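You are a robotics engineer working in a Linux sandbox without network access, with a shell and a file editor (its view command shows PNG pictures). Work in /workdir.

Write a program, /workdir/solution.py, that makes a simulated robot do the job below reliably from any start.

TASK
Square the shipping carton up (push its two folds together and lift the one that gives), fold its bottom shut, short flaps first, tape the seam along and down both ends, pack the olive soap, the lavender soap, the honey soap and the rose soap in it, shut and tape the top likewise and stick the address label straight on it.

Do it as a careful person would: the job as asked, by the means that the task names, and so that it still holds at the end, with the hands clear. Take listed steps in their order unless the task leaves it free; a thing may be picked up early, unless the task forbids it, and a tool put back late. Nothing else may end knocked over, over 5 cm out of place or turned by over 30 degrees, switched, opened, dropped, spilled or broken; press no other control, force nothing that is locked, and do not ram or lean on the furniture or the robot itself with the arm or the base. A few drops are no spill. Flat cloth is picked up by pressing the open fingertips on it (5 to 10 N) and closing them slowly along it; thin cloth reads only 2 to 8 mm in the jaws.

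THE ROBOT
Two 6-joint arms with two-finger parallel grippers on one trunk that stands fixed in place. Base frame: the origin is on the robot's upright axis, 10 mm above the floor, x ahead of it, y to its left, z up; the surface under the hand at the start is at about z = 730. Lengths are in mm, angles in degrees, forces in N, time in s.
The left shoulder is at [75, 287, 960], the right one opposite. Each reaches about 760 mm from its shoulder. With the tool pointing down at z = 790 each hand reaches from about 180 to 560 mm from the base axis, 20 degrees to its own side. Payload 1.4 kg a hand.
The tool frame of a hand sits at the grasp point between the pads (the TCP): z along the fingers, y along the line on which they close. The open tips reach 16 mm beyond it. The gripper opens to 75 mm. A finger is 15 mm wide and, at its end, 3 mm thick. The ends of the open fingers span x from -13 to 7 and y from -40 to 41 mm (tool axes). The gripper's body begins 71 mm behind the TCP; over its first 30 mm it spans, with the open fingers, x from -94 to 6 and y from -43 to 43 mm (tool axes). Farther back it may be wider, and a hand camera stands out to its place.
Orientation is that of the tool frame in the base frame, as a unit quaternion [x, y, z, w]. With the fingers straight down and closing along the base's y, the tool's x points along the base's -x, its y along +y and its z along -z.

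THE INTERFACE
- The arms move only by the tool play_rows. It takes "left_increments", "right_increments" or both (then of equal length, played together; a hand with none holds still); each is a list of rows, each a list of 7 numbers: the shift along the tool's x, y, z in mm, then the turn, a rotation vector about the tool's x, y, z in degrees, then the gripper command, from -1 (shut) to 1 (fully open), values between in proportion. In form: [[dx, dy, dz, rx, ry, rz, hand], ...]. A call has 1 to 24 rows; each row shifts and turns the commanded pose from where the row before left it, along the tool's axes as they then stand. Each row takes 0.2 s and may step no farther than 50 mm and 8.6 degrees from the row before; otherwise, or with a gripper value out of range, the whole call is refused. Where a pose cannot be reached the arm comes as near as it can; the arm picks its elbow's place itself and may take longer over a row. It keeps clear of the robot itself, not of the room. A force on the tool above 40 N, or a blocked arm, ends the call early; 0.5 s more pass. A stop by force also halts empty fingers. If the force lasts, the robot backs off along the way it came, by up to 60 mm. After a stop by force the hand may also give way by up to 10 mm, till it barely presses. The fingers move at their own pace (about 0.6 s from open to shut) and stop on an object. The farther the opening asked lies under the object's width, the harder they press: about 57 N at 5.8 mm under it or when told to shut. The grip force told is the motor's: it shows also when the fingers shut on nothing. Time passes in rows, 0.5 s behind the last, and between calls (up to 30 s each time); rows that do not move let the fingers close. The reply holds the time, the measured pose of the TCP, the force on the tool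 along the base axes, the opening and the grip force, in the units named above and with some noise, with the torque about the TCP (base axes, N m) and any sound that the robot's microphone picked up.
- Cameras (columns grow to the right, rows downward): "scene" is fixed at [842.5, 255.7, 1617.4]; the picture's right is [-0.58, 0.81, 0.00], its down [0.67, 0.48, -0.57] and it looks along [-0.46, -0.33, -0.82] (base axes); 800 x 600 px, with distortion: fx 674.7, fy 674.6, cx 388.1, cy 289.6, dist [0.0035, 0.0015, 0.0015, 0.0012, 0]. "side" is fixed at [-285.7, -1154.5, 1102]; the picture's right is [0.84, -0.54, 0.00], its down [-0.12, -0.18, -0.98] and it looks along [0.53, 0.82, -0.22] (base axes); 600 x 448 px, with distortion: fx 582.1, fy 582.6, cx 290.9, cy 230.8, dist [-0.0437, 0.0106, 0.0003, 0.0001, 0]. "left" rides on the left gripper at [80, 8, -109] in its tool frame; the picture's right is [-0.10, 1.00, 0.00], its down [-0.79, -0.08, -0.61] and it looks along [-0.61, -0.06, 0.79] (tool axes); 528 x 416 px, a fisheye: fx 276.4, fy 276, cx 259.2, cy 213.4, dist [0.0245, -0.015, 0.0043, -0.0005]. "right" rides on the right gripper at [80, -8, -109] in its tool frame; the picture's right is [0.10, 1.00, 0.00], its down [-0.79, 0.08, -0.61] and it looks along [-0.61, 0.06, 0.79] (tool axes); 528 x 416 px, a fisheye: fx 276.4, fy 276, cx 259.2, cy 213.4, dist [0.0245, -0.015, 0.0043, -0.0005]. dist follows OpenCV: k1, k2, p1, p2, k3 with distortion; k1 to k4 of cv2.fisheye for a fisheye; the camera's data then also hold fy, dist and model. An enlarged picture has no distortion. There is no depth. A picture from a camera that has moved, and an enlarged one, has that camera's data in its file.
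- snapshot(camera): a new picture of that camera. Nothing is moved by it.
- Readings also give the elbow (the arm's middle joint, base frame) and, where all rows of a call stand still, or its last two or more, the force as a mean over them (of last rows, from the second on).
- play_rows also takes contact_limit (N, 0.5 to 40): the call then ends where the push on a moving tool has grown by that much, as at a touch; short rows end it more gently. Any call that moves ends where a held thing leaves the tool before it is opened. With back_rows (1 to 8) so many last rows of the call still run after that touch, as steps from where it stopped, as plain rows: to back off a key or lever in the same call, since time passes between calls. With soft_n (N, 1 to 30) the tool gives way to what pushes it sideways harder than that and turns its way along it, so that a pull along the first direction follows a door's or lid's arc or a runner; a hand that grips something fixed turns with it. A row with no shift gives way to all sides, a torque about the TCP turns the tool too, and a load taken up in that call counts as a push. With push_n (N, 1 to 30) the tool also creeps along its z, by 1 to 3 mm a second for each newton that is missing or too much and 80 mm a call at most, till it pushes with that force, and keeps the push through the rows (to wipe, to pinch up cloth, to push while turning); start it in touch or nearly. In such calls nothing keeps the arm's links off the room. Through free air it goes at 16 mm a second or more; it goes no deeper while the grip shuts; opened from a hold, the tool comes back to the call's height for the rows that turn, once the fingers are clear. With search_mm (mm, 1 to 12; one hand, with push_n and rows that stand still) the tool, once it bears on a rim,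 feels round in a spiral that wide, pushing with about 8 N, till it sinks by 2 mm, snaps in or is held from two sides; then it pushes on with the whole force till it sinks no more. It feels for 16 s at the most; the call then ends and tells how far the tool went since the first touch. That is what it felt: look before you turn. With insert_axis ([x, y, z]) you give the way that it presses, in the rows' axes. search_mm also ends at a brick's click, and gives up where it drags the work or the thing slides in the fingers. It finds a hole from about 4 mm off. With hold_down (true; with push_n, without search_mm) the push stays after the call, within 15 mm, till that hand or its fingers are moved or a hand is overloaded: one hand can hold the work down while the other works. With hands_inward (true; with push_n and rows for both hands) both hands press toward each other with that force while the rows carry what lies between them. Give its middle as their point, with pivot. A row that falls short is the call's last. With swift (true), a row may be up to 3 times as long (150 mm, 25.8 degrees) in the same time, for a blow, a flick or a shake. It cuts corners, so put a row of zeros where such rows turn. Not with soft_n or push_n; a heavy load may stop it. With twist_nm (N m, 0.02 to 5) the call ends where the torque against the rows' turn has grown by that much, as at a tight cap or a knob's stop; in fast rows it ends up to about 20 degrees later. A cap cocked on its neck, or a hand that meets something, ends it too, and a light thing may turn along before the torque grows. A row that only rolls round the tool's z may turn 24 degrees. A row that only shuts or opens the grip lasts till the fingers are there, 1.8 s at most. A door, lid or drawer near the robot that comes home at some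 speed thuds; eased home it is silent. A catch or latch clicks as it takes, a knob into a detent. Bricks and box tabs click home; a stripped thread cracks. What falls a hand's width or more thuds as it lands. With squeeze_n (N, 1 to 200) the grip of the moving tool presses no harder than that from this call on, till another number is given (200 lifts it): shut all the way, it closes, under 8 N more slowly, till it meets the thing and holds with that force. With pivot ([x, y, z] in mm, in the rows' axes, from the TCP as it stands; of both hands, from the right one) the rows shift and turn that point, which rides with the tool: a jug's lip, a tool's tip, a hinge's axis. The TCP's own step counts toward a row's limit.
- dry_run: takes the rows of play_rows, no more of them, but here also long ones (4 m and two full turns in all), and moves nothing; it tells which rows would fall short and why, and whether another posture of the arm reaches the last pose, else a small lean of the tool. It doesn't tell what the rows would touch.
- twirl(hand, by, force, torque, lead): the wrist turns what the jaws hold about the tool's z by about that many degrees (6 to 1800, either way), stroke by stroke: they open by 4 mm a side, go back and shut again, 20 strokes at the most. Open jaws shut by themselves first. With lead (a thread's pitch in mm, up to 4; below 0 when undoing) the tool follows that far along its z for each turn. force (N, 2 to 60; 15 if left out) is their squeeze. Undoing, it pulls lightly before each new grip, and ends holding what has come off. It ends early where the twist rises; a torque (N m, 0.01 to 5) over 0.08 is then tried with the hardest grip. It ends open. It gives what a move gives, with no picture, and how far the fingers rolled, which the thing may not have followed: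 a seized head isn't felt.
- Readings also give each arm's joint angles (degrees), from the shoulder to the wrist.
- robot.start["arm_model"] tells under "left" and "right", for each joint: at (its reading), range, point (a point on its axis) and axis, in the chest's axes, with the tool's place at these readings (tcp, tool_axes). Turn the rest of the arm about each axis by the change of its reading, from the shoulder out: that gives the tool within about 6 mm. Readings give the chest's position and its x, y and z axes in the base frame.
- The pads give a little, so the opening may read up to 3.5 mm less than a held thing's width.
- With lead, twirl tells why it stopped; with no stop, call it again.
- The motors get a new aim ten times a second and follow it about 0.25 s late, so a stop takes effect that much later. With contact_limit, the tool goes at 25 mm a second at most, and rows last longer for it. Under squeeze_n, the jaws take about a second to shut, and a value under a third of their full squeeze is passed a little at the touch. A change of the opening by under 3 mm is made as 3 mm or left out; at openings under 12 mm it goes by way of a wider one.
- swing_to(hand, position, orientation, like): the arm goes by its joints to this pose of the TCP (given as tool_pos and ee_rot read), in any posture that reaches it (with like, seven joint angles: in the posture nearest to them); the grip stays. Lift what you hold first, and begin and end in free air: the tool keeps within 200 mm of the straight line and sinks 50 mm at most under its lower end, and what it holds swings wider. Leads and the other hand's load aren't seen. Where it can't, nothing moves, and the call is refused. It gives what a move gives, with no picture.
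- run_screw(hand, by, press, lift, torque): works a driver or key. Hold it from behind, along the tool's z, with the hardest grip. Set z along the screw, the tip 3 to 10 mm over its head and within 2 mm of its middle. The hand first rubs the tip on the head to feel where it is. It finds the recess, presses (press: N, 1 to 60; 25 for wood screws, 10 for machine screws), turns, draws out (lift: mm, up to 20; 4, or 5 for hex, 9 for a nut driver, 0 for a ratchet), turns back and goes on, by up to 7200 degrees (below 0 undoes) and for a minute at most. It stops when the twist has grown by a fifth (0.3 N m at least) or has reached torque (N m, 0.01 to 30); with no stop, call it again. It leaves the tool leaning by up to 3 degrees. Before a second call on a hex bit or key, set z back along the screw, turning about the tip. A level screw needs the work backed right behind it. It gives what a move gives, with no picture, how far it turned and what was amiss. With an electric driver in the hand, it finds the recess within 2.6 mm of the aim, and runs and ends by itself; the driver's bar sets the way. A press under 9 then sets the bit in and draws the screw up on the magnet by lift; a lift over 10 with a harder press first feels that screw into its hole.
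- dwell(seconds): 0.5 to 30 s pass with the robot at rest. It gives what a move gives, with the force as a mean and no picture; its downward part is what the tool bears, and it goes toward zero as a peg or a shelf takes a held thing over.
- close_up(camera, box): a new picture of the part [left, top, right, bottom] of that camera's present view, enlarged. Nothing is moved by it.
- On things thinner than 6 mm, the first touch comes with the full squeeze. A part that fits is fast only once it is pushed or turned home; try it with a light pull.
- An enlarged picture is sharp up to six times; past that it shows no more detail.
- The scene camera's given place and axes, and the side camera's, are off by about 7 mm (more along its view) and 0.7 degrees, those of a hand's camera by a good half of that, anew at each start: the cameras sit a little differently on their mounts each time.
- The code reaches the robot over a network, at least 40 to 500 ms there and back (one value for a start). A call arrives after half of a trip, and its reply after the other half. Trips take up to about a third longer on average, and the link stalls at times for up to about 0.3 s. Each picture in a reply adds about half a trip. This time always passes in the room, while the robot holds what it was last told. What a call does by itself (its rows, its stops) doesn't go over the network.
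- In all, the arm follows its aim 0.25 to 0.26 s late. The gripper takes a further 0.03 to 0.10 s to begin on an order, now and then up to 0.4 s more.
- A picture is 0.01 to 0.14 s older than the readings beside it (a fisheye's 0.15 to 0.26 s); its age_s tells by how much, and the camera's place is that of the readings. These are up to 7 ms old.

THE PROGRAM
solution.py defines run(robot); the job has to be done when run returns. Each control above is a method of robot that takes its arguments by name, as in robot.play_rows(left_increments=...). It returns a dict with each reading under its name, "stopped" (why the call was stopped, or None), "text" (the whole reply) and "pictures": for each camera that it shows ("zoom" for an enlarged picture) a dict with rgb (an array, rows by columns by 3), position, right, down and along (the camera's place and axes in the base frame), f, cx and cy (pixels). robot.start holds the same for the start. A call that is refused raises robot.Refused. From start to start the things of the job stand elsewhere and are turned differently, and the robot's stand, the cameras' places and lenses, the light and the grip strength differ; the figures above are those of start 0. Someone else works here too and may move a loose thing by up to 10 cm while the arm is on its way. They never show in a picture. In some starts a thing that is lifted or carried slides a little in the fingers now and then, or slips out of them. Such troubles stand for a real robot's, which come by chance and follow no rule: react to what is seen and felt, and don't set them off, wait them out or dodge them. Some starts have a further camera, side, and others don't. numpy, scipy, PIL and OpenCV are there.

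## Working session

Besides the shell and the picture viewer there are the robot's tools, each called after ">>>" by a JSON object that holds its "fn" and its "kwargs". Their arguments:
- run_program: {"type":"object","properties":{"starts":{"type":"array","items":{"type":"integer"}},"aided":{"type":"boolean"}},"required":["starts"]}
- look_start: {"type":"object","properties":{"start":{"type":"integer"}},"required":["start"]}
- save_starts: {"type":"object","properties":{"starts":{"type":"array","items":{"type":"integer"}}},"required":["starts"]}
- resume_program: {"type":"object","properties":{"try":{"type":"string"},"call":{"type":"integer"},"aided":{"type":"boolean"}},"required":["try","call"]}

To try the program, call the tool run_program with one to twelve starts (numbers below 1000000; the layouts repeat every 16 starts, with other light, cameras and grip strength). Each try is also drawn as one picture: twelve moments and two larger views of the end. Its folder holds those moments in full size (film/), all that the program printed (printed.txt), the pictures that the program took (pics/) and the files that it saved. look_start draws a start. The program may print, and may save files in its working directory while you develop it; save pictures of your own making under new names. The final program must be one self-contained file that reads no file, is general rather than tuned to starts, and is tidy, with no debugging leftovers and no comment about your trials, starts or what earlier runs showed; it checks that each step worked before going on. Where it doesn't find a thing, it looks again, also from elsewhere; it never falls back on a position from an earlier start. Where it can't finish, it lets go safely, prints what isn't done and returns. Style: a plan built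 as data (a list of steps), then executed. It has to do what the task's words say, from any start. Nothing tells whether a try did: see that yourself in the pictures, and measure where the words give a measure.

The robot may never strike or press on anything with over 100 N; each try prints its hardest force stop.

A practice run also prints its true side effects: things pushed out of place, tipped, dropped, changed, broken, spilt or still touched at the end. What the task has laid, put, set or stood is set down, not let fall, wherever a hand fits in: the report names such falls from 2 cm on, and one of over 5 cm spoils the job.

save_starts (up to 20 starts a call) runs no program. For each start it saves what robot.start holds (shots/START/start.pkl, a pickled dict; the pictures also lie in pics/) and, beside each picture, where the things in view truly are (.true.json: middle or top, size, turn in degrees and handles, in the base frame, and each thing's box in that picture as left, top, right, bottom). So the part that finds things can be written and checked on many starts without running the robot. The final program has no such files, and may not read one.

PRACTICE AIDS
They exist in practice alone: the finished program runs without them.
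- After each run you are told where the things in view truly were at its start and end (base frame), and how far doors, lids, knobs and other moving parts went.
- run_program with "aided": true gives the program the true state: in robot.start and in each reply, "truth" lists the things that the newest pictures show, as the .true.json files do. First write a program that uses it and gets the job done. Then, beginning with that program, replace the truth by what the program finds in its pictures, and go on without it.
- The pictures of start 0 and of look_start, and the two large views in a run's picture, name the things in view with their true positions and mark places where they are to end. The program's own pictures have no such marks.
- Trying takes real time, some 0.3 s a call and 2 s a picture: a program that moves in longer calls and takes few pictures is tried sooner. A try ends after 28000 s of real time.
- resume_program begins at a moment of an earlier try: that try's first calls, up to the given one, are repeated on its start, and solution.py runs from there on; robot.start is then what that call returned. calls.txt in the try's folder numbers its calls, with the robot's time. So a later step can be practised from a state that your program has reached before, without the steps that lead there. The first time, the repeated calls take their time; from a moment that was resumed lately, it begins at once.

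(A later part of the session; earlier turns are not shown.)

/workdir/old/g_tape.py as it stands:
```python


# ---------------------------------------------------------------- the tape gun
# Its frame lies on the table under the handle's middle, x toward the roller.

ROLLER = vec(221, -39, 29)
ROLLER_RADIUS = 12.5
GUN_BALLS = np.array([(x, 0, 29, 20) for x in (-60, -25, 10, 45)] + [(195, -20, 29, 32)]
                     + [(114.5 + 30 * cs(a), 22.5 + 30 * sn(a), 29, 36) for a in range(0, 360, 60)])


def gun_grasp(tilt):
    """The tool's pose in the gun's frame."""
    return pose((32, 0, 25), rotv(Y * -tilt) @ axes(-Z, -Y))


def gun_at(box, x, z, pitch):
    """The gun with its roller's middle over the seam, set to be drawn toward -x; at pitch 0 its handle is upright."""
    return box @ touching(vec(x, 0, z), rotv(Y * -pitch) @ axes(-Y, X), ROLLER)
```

```bash
cd /workdir; for r in runs/068_*; do echo $r; awk '/^#5/{p=1} /^#6/{p=0} p' $r/log.txt | head -4 | cut -c1-170; done; cat /tmp/fakes.txt
```

```text
runs/068_start64
#5 [94] 161s square the carton up
[112] pressed |r 418,-190,919 e-2,-2,1 1d F3,0,1 M6,2,4 w74.7
[116] bent |r 392,-110,881 e-5,-3,2 1d F-1,-1,0 M0,3,-2 w74.7
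  [123] carton l 402,-153,-78 d 17,-3,-3 a 95 true [2.0] q 69/26
runs/068_start65
#5 [142] 228s square the carton up
[160] pressed |r 418,-228,913 e-6,-8,4 2d F2,-4,10 M-38,-3,-2 w75.0
[164] bent |r 419,-134,875 e-3,2,4 1d F-1,0,3 M2,0,-3 w75.0
  [171] carton l 421,-159,-90 d -6,1,0 a 87 true [84.9] q 92/1
runs/068_start67
#5 [123] 203s square the carton up
[141] pressed |r 417,-268,920 e-2,-8,3 2d F3,-4,8 M-37,0,-1 w75.0
[145] bent |r 402,-176,882 e-2,2,4 1d F0,0,2 M-4,-1,3 w74.8
  [152] carton l 413,-199,-81 d -7,0,0 a 88 true [83.6] q 74/2
runs/068_start68
#5 [134] 284s square the carton up
[152] pressed |r 409,-130,928 e-1,0,0 0d F4,0,0 M3,1,6 w74.8
[156] bent |r 378,-51,891 e-3,0,2 1d F0,0,1 M1,3,2 w74.8
  [163] carton l 392,-99,-72 d 20,-2,-2 a 100 true [2.0] q 68/29
runs/068_start69
#5 [160] 246s square the carton up
[178] pressed |r 414,-216,917 e-7,-7,3 2d F2,-3,13 M-62,6,2 w74.8
[182] bent |r 431,-123,877 e-2,3,3 1d F0,0,5 M-12,2,1 w74.8
  [189] carton l 429,-149,-100 d -5,1,0 a 88 true [85.1] q 86/2
runs/068_start70
#5 [143] 218s square the carton up
[164] pressed |r 460,-188,927 e-6,-6,5 1d F-2,-4,9 M-32,1,4 w74.9
[168] bent |r 456,-96,886 e-5,2,3 1d F2,1,8 M-22,0,5 w74.7
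  [175] carton l 463,-124,-86 d -2,5,1 a 85 true [85.0] q 86/2
runs/068_start71
#5 [94] 170s square the carton up
[112] pressed |r 417,-126,925 e-4,-10,3 2d F-1,-4,10 M-42,-10,1 w74.9
[116] bent |r 398,-33,886 e-3,1,4 1d F0,0,5 M-16,3,-2 w74.6
  [123] carton l 403,-59,-78 d -4,-1,-1 a 90 true [86.3] q 81/2
runs/068_start72
#5 [141] 260s square the carton up
[159] pressed |r 420,-226,921 e1,-7,2 2d F3,-4,13 M-47,-9,1 w74.9
[163] bent |r 395,-135,882 e-1,4,2 1d F1,0,4 M-6,-1,3 w74.9
  [170] carton l 407,-156,-76 d -10,2,-1 a 90 true [86.3] q 85/2
runs/068_start73
#5 [78] 123s square the carton up
[96] pressed |r 443,-64,911 e2,-4,5 1d F-1,-4,9 M-37,10,8 w74.9
[100] bent |r 468,22,870 e5,3,6 2d F-2,-2,5 M-12,4,3 w74.8
  [107] carton l 464,0,-105 d -6,0,1 a 85 true [85.7] q 89/2
runs/068_start74
#5 [123] 208s square the carton up
[141] pressed |r 408,-248,927 e-1,-8,2 2d F2,-4,10 M-42,-1,0 w75.1
[145] bent |r 394,-154,888 e-1,3,2 1d F0,0,3 M-5,0,0 w74.7
  [152] carton l 406,-177,-83 d -8,2,-1 a 87 true [85.1] q 88/2
runs/068_start76
#5 [127] 214s square the carton up
[145] pressed |r 489,-143,916 e1,-8,4 2d F-4,-5,10 M-41,-5,-5 w74.5
[149] bent |r 483,-50,877 e-1,2,4 1d F-3,-1,5 M-12,4,1 w74.2
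  [156] carton l 489,-77,-89 d -2,-2,-2 a 88 true [85.6] q 90/2
runs/068_start77
#5 [111] 198s square the carton up
[129] pressed |r 433,-202,912 e1,-8,2 2d F4,-4,11 M-41,-9,-5 w74.9
[133] bent |r 407,-112,873 e-1,2,3 1d F0,0,3 M-2,-1,0 w74.6
  [140] carton l 417,-136,-76 d -6,-2,-2 a 88 true [84.6] q 85/2
```

```bash
cd /workdir; ls runs/070_start64; cat /tmp/fakes.txt
```

```text
000_scene_lift.png
001_scene_lift.png
002_scene_lift.png
003_scene_lift.png
004_scene_bent.png
005_scene_fail.png
calls.txt
film
film.png
log.txt
pics
printed.txt
rec_0127_carton.pkl
rec_0130_carton.pkl
rec_0133_carton.pkl
solution.py
```

```bash
cd /workdir; sed -n '/^class Window/,$p' src/d_see.py; cat dev/k.py; cat /tmp/fakes.txt
```

```text
class Window:
    """A view's evidence round one point, without the lens's distortion."""

    def __init__(self, view, layer, middle, radius):
        self.eye = view.place[:3, 3]
        far = np.linalg.norm(middle - self.eye)
        self.axes = axes(middle - self.eye, view.place[:3, 1])
        wide = min(radius / far, 1.2)
        self.half = int(np.clip(1.5 * view.focal[0] * wide, 30, 170))
        self.focal = self.half / wide
        offsets = np.arange(-self.half, self.half + 1)
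        self.layer = view.sample(self.eye + grid(offsets, offsets, self.focal).swapaxes(0, 1) @ self.axes.T, layer)
        self.weight = 300 * far / self.focal**2  # a cell's area, counted more from close by
        self.far = far

    def cover(self, parts):
        """The evidence inside the outline of some convex parts, each given by its corners."""
        mask = np.zeros(self.layer.shape, np.uint8)
        for part in parts:
            p = (part - self.eye) @ self.axes
            uv = 16 * (self.half + self.focal * p[:, :2] / np.maximum(p[:, 2:], 10))
            cv2.fillConvexPoly(mask, cv2.convexHull(uv.astype(np.int32)), 1, shift=4)
        return self.layer[mask.view(bool)]

    def telling(self, parts):
        return np.abs(np.append(self.cover(parts), 0)).mean()**3 / self.far


def climb(score, start, steps, rounds=6):
    """The best values near a start, found in ever finer steps."""
    best, most = vec(*start), score(vec(*start))
    single = np.eye(len(best))
    tries = [s * d for d in single for s in (1, -1)]
    tries += [s * single[i] + t * single[j] for i in range(min(len(best), 4)) for j in range(i) for s in (1, -1) for t in (1, -1)]
    for size in 0.5 ** np.arange(rounds):
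        for _ in range(15):
            before = most
            for way in tries:
                values = best + size * way * steps
                if (got := score(values)) > most:
                    best, most = values, got
            if most == before:
                break
    return best


def fit(views, layers, shape, start, steps, margin=50, stiffness=0.0):
    """Bring a thing's outline onto the evidence. shape gives, for some values, the convex parts that go with each
    set of layers. Tells the values and the shares of the outline that speak for and against them."""
    points = np.vstack([part for parts in shape(vec(*start)) for part in parts])
    middle = (points.min(0) + points.max(0)) / 2
    radius = np.linalg.norm(points - middle, axis=1).max() + margin
    windows = [[Window(view, layer, middle, radius) for view, layer in zip(views, own)] for own in layers]

    def covers(values):
        return [[w.weight * w.cover(parts) for w in own] for own, parts in zip(windows, shape(values))]

    telling = np.argsort([-w.telling(shape(vec(*start))[0]) for w in windows[0]])[:7]
    windows = [[own[k] for k in telling] for own in windows]
    values = climb(lambda v: sum(cover.sum() for own in covers(v) for cover in own) - np.abs(stiffness * (v - start)).sum(),
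                   start, steps)
    inside = np.concatenate([[0]] + [w.cover(parts) for own, parts in zip(windows, shape(values)) for w in own])
    return values, np.mean(np.maximum(inside, 0)), np.mean(inside < -0.5)


def without_edges(view, solids):
    """The clear pixels of a view, but for those along the edges that some solids show."""
    eye, mask = view.place[:3, 3], view.clear.copy()
    points = np.vstack([np.linspace(own[a], own[a | bit], 60) for own in map(corners, solids)
                        for a in range(8) for bit in (1, 2, 4) if not a & bit])
    for u, v in view.project(points[entry(eye, points - eye, solids) > 0.98]):
        cv2.circle(mask, (round(u), round(v)), 4, 0, -1)
    return mask


def edge_support(view, mask, edges, solids):
    """The length of some edges along which the picture shows a step or a line, less some for where it shows none."""
    eye = view.place[:3, 3]
    points = np.linspace(edges[:, 0], edges[:, 1], 14, axis=1)[:, 1:-1]
    along = edges[:, 1:] - edges[:, :1]
    across = np.cross(points - eye, along)
    length = np.linalg.norm(across, axis=-1) / np.linalg.norm(points - eye, axis=-1)
    across /= np.linalg.norm(across, axis=-1, keepdims=True)
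    a, b, c = (view.sample(points + d * across, view.tints[2]) for d in (-4, 0, 4))
    strength = step(np.abs(a - c) + 0.5 * np.abs(b - (a + c) / 2), 0.02, 0.3)
    shown = view.sample(points, mask) * (entry(eye, points - eye, solids) > 0.98)
    return ((strength - 0.3) * shown * length).mean(1).sum()


def slid(place, values):
    return place @ pose((*values[:2], 0), rotv(Z * values[2]))


def settle(views, shapes, place):
    """The pose near a given one at which a rigid thing fits best, and the shares for and against it."""
    parts = [np.array([corners(solid) for solid in solids]) for _, solids in shapes]
    values, shown, amiss = fit(views, [layers for layers, _ in shapes],
                               lambda v: [apply(slid(place, v), own) for own in parts], (0, 0, 0), (6, 6, 4))
    return slid(place, values), shown, amiss


def table_corner(views, table, things):
    """The table's near left corner: x runs inland from its front edge, y outward over its left edge."""
    layers = [evidence(view, table_look, things) for view in views]
    cell, best = 5.0, (-np.inf, None)
    xs, ys = np.arange(-100, 900, cell), np.arange(-700, 1000, cell)
    seen = from_above(views, layers, grid(xs, ys, table))
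    for yaw in np.arange(-40, 40, 0.5):
        points = grid(xs, ys, table) @ rotv(Z * yaw).T
        at = ((points[..., :2] - (xs[0], ys[0])) / cell).astype(np.float32)
        turned = cv2.remap(seen, at[..., 1], at[..., 0], cv2.INTER_LINEAR)
        band = np.r_[-np.ones(8), 0, np.ones(8)]
        front = cv2.filter2D(turned, -1, band[:, None]).cumsum(1)
        left = cv2.filter2D(turned, -1, -band[None])[::-1].cumsum(0)[::-1]
        if (front + left).max() > best[0]:
            best = ((front + left).max(), pose(points.reshape(-1, 3)[(front + left).argmax()], rotv(Z * yaw)))
    return best[1]
"""kjob(run,step): offline job from a kept state"""
import sys; sys.path.insert(0,'/workdir/dev')
from f import *
import f as _f
def kjob(run,step):
    g={}; exec(_f._src.split("d=pickle.load")[0],g); S.log=print
    d=pickle.load(open(f'/workdir/runs/{run}/s{step}.pkl','rb')); return S.load_job(g['Fake'](d),f'{run}/s{step}')
def nearest(side,T,opening=0,n=4):
    q=inverse(side,T)[0]; own=np.vstack([FINGERS,PALM]); p,r=placed(side,q,own); d=distance(p,[BEAM])-r
    print('q',I(q),*[f"{k-len(own)}:{I(p[k])}/{r[k]:.0f}={d[k]:.0f}" for k in np.argsort(d)[:n]])
import glob
def rjob(run,n):
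    """offline job from a record"""
    g={}; exec(_f._src.split("d=pickle.load")[0],g); S.log=print
    d=pickle.load(open(glob.glob(f'/workdir/runs/{run}/rec_{n:04d}*')[0],'rb')); job=S.Job(S.Spy(g['Fake'](d))); rig=job.rig
    for h in SIDES: vars(rig[h]).update(d['hands'][h])
    S.ZERO_ERRORS.update(d['zero']); rig.table=d['table']; rig.things=d['things']; st=dict(d['state']); vars(job.scene).update(st.pop('scene')); vars(job).update(st); return job
```

```bash
cd /workdir; sed -n 13,75p runs/068_start68/log.txt | cut -c1-175
```

```text
#4 [81] 168s slide the flat carton within reach
  [93] carton r 368,-85,-84 d -9,-28,-22 a 2 true [2.0] q 82/1
  [97] carton l 368,-90,-83 d 5,-2,0 a 2 true [2.0] q 83/2
  [109] carton r 379,-87,-78 d -2,-19,-15 a 2 true [2.0] q 81/1
  [121] carton r 382,-85,-72 d -2,-15,-9 a 2 true [2.0] q 67/1
  [133] carton r 387,-80,-70 d -4,-8,-6 a 2 true [2.0] q 81/1
#5 [134] 284s square the carton up
[152] pressed |r 409,-130,928 e-1,0,0 0d F4,0,0 M3,1,6 w74.8
[156] bent |r 378,-51,891 e-3,0,2 1d F0,0,1 M1,3,2 w74.8
  [163] carton l 392,-99,-72 d 20,-2,-2 a 100 true [2.0] q 68/29
  [166] carton l 383,-110,-69 d 8,-13,3 a 106 true [2.0] q 67/29
  [169] carton l 382,-109,-69 d -1,0,0 a 106 true [2.0] q 63/32
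TROUBLE [169] the carton is not to be made out @square_up
  [176] carton r 394,-98,-72 d -7,15,-3 a 2 true [2.0] q 68/1
  [188] carton r 392,-80,-68 d -1,-4,-4 a 2 true [2.0] q 83/1
[206] pressed |r 409,-140,927 e1,-8,1 2d F2,-3,14 M-50,-16,-4 w75.1
[210] bent |r 374,-54,886 e-2,1,0 0d F-2,-1,7 M-24,-6,-3 w74.8
  [217] carton l 392,-77,-70 d -3,2,-2 a 91 true [87.9] q 88/2
#6 [218] 455s stand the carton bottom up
[226] pinched |l 361,-111,974 e-3,3,3 1d F0,-2,0 M1,-17,-4 w2.6
  [233] carton r 366,-88,-70 d 1,7,0 a 0,0,0,0 true -0,0,0,0 sh 85/85 q 74/2
#7 [234] 488s bring the carton before the hands
[240] towed |l 342,-161,1000 e-6,5,3 1d F1,-1,0 M4,11,-3 w2.6
  [248] carton l 442,-165,-53 d 6,-2,-1 a 0,0,-4,0 true -0,0,0,0 sh 85/85 q 72/4
#8 [249] 516s fold the first short bottom flap
[255] short |r 475,-216,902 e1,-1,3 2d F-4,0,4 M-8,0,-5 w0.0
  [261] carton r 443,-162,-54 d -2,2,-2 a 74,0,0,0 true 73,-1,0,0 sh 89/87 q 65/4
#9 [262] 546s fold the second short bottom flap
[268] short |r 408,-110,899 e2,3,0 1d F3,0,4 M-1,0,6 w0.0
  [274] carton r 438,-157,-53 d -7,-1,1 a 74,0,76,0 true 73,-1,72,0 sh 87/87 q 80/2
#10 [275] 576s fold the long bottom flaps
   aside 30,-10,20 20
  [291] carton r 441,-157,-52 d 2,3,2 a 90,0,90,90 true 90,-1,90,90 sh 87/88 q 72/1
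  [303] carton l 441,-160,-54 d 3,-2,-2 a 88,54,88,54 true 89,52,89,53 sh 87/88 q 79/4
#11 [304] 641s tape the bottom
  [308] gun r d -1,-1,0 q 94/2
  dock -30,0,20 1 23
  [311] gun r d 2,1,1 q 40/12
TROUBLE [311] the gun is no longer under the hand @tape>take_gun>slide_gun>grip_gun>hover
  [320] carton r 440,-157,-54 d -3,1,0 a 90,72,90,76 true 89,52,89,53 sh 87/88 q 69/3
  [323] gun r d 1,1,0 q 94/2
  dock -30,0,20 1 23
  [326] gun r d 0,0,1 q 45/3
  [332] gun r d 3,-1,0 q 57/2
  [336] gun r d 0,-1,0 q 78/1
  [340] held -4,2,6 q 55/0
  [347] held -6,6,6 q 55/0
  [349] heard: rip
   roller -5,-2,2 at 126,-12,-15
   roller 1,7,6 at 110,10,0
  [352] heard: rip, rip, rip
   roller 6,-2,-2 at 10,12,15
  [358] heard: rip
  [359] heard: rip, rip, rip
  [360] heard: rip
   roller 2,-1,-1 at -102,12,53
   roller 2,1,1 at -135,-16,55
  [362] heard: rip, rip
   roller 6,-6,2 at -126,-55,55
  [364] heard: snap
  [372] held -2,2,7 q 55/0
  [378] gun r d -1,-3,0 q 79/1
  [382] carton r 441,-156,-53 d 0,2,1 a 90,90,90,90 true 90,90,90,90 sh 87/87 q 78/3
```

```bash
cd /workdir; sed -n '76,$p' runs/068_start68/log.txt | grep -v "roller\|heard" | cut -c1-150 | head -40; ls runs/068_start68 | grep -v "_scene_\|^s[0-9]" | tr '\n' ' '; cat src/g_tape.py
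```

```text
  orange 55,53,49,42,34,24,15,5,-4,-14,-22
TROUBLE [382] the tape does not cover the seam @tape>check_tape
  [389] carton r 441,-156,-53 d 1,-1,-1 a 92,90,92,90 true 90,90,90,90 sh 87/87 q 76/3
  [392] gun r d 0,1,0 q 95/2
  [396] gun r d 0,-1,0 q 78/1
  [400] held -11,18,6 q 57/0
  [407] held -14,21,6 q 57/0
  [432] held -9,18,7 q 56/0
  [438] gun r d 2,-3,0 q 80/1
  [442] carton r 441,-157,-53 d 1,0,1 a 90,90,90,90 true 90,90,90,90 sh 87/87 q 57/4
  orange 57,53,50,43,35,24,15,4,-4,-13,-22
TROUBLE [442] the tape does not cover the seam @tape>check_tape
  [449] carton r 440,-157,-53 d -1,-1,-1 a 92,90,92,90 true 90,90,90,90 sh 87/87 q 63/6
  [452] gun r d 0,0,0 q 95/2
  [456] gun r d 0,0,0 q 78/1
  [460] held -10,14,6 q 56/0
  [467] held -11,18,6 q 57/0
  [492] held -9,18,7 q 56/0
  [498] gun r d 4,-4,1 q 80/1
  [502] carton r 441,-156,-53 d 0,1,1 a 90,90,90,90 true 90,90,90,90 sh 87/87 q 77/3
  orange 55,53,48,42,33,23,14,3,-5,-15,-23
TROUBLE [502] the tape does not cover the seam @tape>check_tape
GAVE UP
calls.txt film film.png log.txt pics printed.txt rec_0058_survey.pkl rec_0063_honey.pkl rec_0067_honey.pkl rec_0080_carton.pkl rec_0093_carton.pkl rec_0097_carton.pkl rec_0109_carton.pkl rec_0121_carton.pkl rec_0133_carton.pkl rec_0163_carton.pkl rec_0166_carton.pkl rec_0169_carton.pkl rec_0176_carton.pkl rec_0188_carton.pkl rec_0217_carton.pkl rec_0233_carton.pkl rec_0248_carton.pkl rec_0261_carton.pkl rec_0274_carton.pkl rec_0291_carton.pkl rec_0303_carton.pkl rec_0308_gun.pkl rec_0311_gun.pkl rec_0320_carton.pkl rec_0323_gun.pkl rec_0326_gun.pkl rec_0332_gun.pkl rec_0336_gun.pkl rec_0340_held.pkl rec_0347_held.pkl rec_0372_held.pkl rec_0378_gun.pkl rec_0382_carton.pkl rec_0389_carton.pkl rec_0392_gun.pkl rec_0396_gun.pkl rec_0400_held.pkl rec_0407_held.pkl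 rec_0432_held.pkl rec_0438_gun.pkl rec_0442_carton.pkl rec_0449_carton.pkl rec_0452_gun.pkl rec_0456_gun.pkl rec_0460_held.pkl rec_0467_held.pkl rec_0492_held.pkl rec_0498_gun.pkl rec_0502_carton.pkl solution.py 

# ---------------------------------------------------------------- taping

ROLLER = vec(220, -33, 29)  # in the gun's frame
OVER, BESIDE = 12, 126  # where the roller's middle is as it touches the carton's top or its end
GUN_BALLS = np.array([(x, 0, 29, 20) for x in (-60, -25, 10, 45)] + [(195, -15, 29, 32)]
                     + [(115 + 30 * cs(a), 25 + 30 * sn(a), 29, 36) for a in range(0, 360, 60)])
HUB = np.array([(115, 25, 54) + 36.5 * level(a) for a in range(0, 360, 10)])
GUN_GRASP = pose((32, 0, 25), rotv(Y * -20) @ axes(-Z, -Y))
SLIDING_GRASPS = np.array([GUN_GRASP] + [pose((x, 0, z), rotv(Y * pitch) @ axes(-Z, Y)) for x, z, pitch in
                                         ((-12, 27, 0), (-12, 27, -20), (-12, 27, -35), (14, 32, 0))])
STROKE = ((BESIDE + 25, -55, -15), (BESIDE, -12, -15), (104, OVER, 5), (10, OVER, 15), (-40, OVER, 35), (-90, OVER, 52),
          (-BESIDE, 0, 55), (-BESIDE, -55, 55), (-BESIDE - 40, -55, 15))  # the roller's x and z, the gun's pitch
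BRACES = list(product((-85, -70, -55, -40), (35, 45, 55, 65), range(-75, 1, 15), range(0, 360, 30)))  # x, tilt, way, roll
BRACE_POSES = np.array([touching(vec(x, 58, 0), rotv(Z * way) @ rotv(Y * -tilt) @ down(roll)) for x, tilt, way, roll in BRACES])


def gun_at(top, stops):
    """The gun with its roller over the seam, set to be drawn toward -x; at pitch 0 its handle is upright."""
    return np.expand_dims(top, -3) @ np.array([touching(vec(x, 0, z), rotv(Y * -pitch) @ axes(-Y, X), ROLLER)
                                               for x, z, pitch in stops])


def stroke_marks(rig, tops, without=()):
    """How easily cartons with these tops are taped."""
    guns, room = gun_at(tops, STROKE), Room(rig.table, rig.solids("carton", "gun", *without))
    clear = (distance(carried(guns, GUN_BALLS[:, :3]), room.solids) - GUN_BALLS[:, 3]).min((1, 2))
    return np.minimum(room.ease("right", guns @ GUN_GRASP, 22), clear)


def pick_marks(rig, low):
    """How easily the right hand comes down on the gun's handle, in each of some poses."""
    return Room(rig.table, rig.solids("gun")).ease("right", np.stack([shift(0, 0, 60) @ low, low], 1), 60)


def brace_way(rig, top, grasp, without=()):
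    """The left hand's way onto the carton's corner, beside the gun as it goes down the end."""
    ending = gun_at(top, STROKE[3:-1])
    taping = sweep("right", [*ending, *gun_at(top, [(-BESIDE - 9, -10, 55), STROKE[-1]])] @ grasp, 22, margin=8)
    guns = [solid for gun in ending for solid in moved(GUN, gun)]
    room = Room(rig.table, rig.solids("carton", *without) + guns, taping, -20 * Z)
    braces = top @ BRACE_POSES
    low = (FINGERS[:, :3] @ braces[:, 2, :3].T).min(0) - 16 * braces[:, 2, 2]
    braces[:, 2, 3] -= low
    return room.choose("left", np.stack([shift(0, 0, 40) @ braces, braces], 1), "the carton's corner",
                       dislike=vec(*(tilt / 10 - x / 30 for x, tilt, *_ in BRACES)) + 50 * (low < -6))


def hold_gun(hand, held):
    hand.take("gun", held, 4.2, (100, 10, 27), GUN_BALLS)


def gun_seat(view, tool):
    """The gun's pose in the tool's axes, by its red hub, or None where that does not show."""
    def seat(values):
        return inv(GUN_GRASP) @ turn(Y, values[1], GUN_GRASP[:3, 3]) @ turn(Z, values[2], GUN_GRASP[:3, 3]) @ shift(values[0])

    layer = evidence(view, lambda *tint: 2 * np.maximum(red_look(*tint), 0) - 1)
    values, shown, amiss = fit([view], [[layer]], lambda v: [[apply(tool @ seat(v), HUB)]], (0, 0, 0), (4, 4, 3), 25)
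    log_held(JOB[0], view, values, shown, amiss)
    return seat(values) if shown > 0.35 and amiss < 0.2 else None


def see_held_gun(job):
    """See how the gun sits in the fingers."""
    hand = job.rig["right"]
    view = job.look("right")
    seat = gun_seat(view, view.place @ inv(hand.mount @ hand.mount_error))
    check(17 < hand.width < 27 and seat is not None, "the tape gun is not in the fingers")
    hold_gun(hand, seat)


def grip_gun(job, grasp):
    rig = job.rig
    job.hover("right", "gun", grasp, 60)
    rig.move({"right": job.scene["gun"] @ grasp}, speed=80)
    rig.grip({"right": 0})
    check(17 < rig["right"].width < 27, "the tape gun is not in the fingers")


def slide_gun(job, places, dislike=0.0):
    """Slide the gun over the table to the best of some places."""
    rig, scene = job.rig, job.scene
    marks = np.array([np.minimum(pick_marks(rig, places @ grasp), pick_marks(rig, scene["gun"] @ grasp[None]))
                      for grasp in SLIDING_GRASPS])
    check(marks.max() > 1, "no hand can turn the tape gun")
    way, k = np.unravel_index(np.where(marks < 1, -999, marks - dislike).argmax(), marks.shape)
    grasp = SLIDING_GRASPS[way]
    log('  dock', rel(scene["gun"], places[k]), way, round(marks[way, k]))
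    grip_gun(job, grasp)
    rig.move({"right": [blend(scene["gun"], places[k], s) @ grasp for s in (0.5, 1)]}, speed=80, spin=30)
    rig.grip({"right": 60})
    rig.move({"right": shift(0, 0, 60) @ places[k] @ grasp})
    scene.note("gun", places[k])
    scene.find("gun", [job.look("right")], places[k])


def take_gun(job):
    """Take the gun as the taping needs it; where the wrist does not turn so far, turn the gun first."""
    rig, hand, scene = job.rig, job.rig["right"], job.scene
    if hand.holds == "gun":
        return
    job.see("gun", ["right"])
    job.gun_home = scene["gun"] if job.gun_home is None else job.gun_home
    if pick_marks(rig, scene["gun"] @ GUN_GRASP[None])[0] < 8:
        moves = np.array(list(product(range(-60, 61, 30), range(-90, 91, 30), range(-20, 81, 10))))
        places = np.array([slid(scene["gun"], move) for move in moves])
        balls = carried(places, GUN_BALLS[:, :3])
        slide_gun(job, places, np.abs(moves) @ (0.03, 0.03, 0.05) + 3 * wanting(pick_marks(rig, places @ GUN_GRASP), 10, 22)
                  + wanting((distance(balls, rig.solids("gun")) - GUN_BALLS[:, 3]).min(1), 15, 90)
                  + wanting(scene.inland(balls[:, 2:]).min(1), 0, 40))
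    grip_gun(job, GUN_GRASP)
    scene.forget("gun")
    hold_gun(hand, inv(GUN_GRASP))
    rig.move({"right": shift(0, 0, 70) @ hand.goal}, speed=80)
    see_held_gun(job)


def put_gun_down(job):
    rig, hand, place = job.rig, job.rig["right"], job.scene["gun"]
    if hand.holds != "gun":
        return
    rig.travel("right", shift(0, 0, 70) @ place @ inv(hand.held))
    see_held_gun(job)
    low = place @ inv(hand.held)
    rig.move({"right": shift(0, 0, 15) @ low}, speed=80)
    rig.move({"right": low}, speed=30)
    hand.release()
    rig.move({"right": low})
    rig.grip({"right": 60})
    rig.move({"right": shift(0, 0, 60) @ low})
    job.scene.note("gun", place)
    job.scene.find("gun", [job.look("right")], place)


def return_gun(job):
    """Leave the gun as it was found."""
    for _ in range(3):
        gap, angle = apart(job.scene["gun"], job.gun_home)
        if gap < 15 and angle < 7:
            return
        job.see("gun", ["right"])
        slide_gun(job, job.gun_home[None])
    raise Trouble("the tape gun does not lie as it did")


def tape(job):
    """Lay tape up one end, along the seam and down the other end, and cut it; the left hand keeps the carton shut."""
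    take_gun(job)
    rig, left, right = job.rig, job.rig["left"], job.rig["right"]
    top = job.box @ shift(0, 0, job.rim + 4)
    along = top[:3, 0]

    def draw(stops, force=(0, 0, 0), speed=50):
        rig.move({"right": gun_at(top, stops) @ inv(right.held)}, speed=speed,
                 push={"right": (vec(*force), apply(right.held, ROLLER))})
        log_roller(job, top, stops)

    brace = brace_way(rig, top, inv(right.held))
    hold = [top @ touching(vec(-80, 0, up), rotv(Y * -40) @ axes(-Z, Y)) for up in (60, 30, 0)]
    left.opening = 64
    rig.travel("left", hold[0])
    rig.move({"left": hold[1:2 + (job.flaps[1] > 80)]}, speed=50)
    for force in (14, 22):
        rig.move({"left": hold[2]}, speed=40, push={"left": (-force * Z, TIP)})
    job.note_box(flaps=(90, 90, 90, 90))
    rig.travel("right", gun_at(top, STROKE)[0] @ inv(right.held))
    see_held_gun(job)
    draw([(BESIDE, -55, -15)])
    draw([(BESIDE, -55, -15), (BESIDE, -12, -15)], -4 * along, 40)
    draw([(BESIDE - 3, -10, -15), (BESIDE - 5, 4, -10), (110, 10, 0)])
    draw([(104, OVER, 5), (10, OVER, 15)], -6 * Z)
    rig.ease_off("left")
    rig.move({"left": pose(-40 * along) @ hold[0]})
    left.opening = 0
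    rig.travel("left", brace[0])
    rig.move({"left": brace[1]}, speed=50)
    rig.move({"left": brace[1]}, push={"left": (-20 * Z, TIP)})
    draw([(-40, OVER, 35), (-90, OVER, 52), (-102, OVER, 53)], -6 * Z)
    draw([(-112, OVER, 54), (-BESIDE - 6, 6, 55), (-BESIDE - 9, -16, 55)])
    draw([(-BESIDE, -16, 55), (-BESIDE, -55, 55)], 4 * along, 40)
    draw([(-BESIDE, -55, 30)], 2 * along)
    draw([(-BESIDE - 40, -55, 15)])
    rig.ease_off("left")
    rig.move({"left": brace[0]})
    job.free("left")
    draw([(-BESIDE - 40, 40, 15)], speed=120)
    put_gun_down(job)
    check_tape(job)


def taped_share(view, face, along):
    """The share of a line on one of the carton's faces that is more orange than the card on both sides of it."""
    points = apply(face, grid(along, (-50, -8, 8, 50), 0))
    orange = view.sample(points, cv2.blur(view.tints[0] + view.tints[1], (3, 3)))
    clear = view.sample(points, view.clear).min(1) > 0.9
    more = orange[:, 1:3].min(1) - orange[:, ::3].mean(1)
    log('  orange', I(100 * more[clear]))
    return np.mean(more[clear] > 0.1) if clear.any() else 0


def end_face(way):
    """One of the carton's ends, from the middle of its shut top: x leads down it and z out of it."""
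    return turn(Z, way) @ shift(114, 0, 0) @ turn(Y, 90)


def check_tape(job):
    views = job.see_carton(["right"])
    top = job.box @ shift(0, 0, job.rim + 4)
    check(taped_share(views[0], top, range(-100, 101, 20)) > 0.85, "the tape does not cover the seam")
    for side, way in (("right", 0), ("left", 180)):
        end = top @ end_face(way)
        view = job.watch([side], apply(end, [(10, -50, 0), (40, 50, 0)]), 35, 260, toward=end[:3, 2])
        record(job, 'end', [view], end=end)
        check(taped_share(view, end, (12, 20, 28)) > 0.6, "the tape does not go down an end")
```

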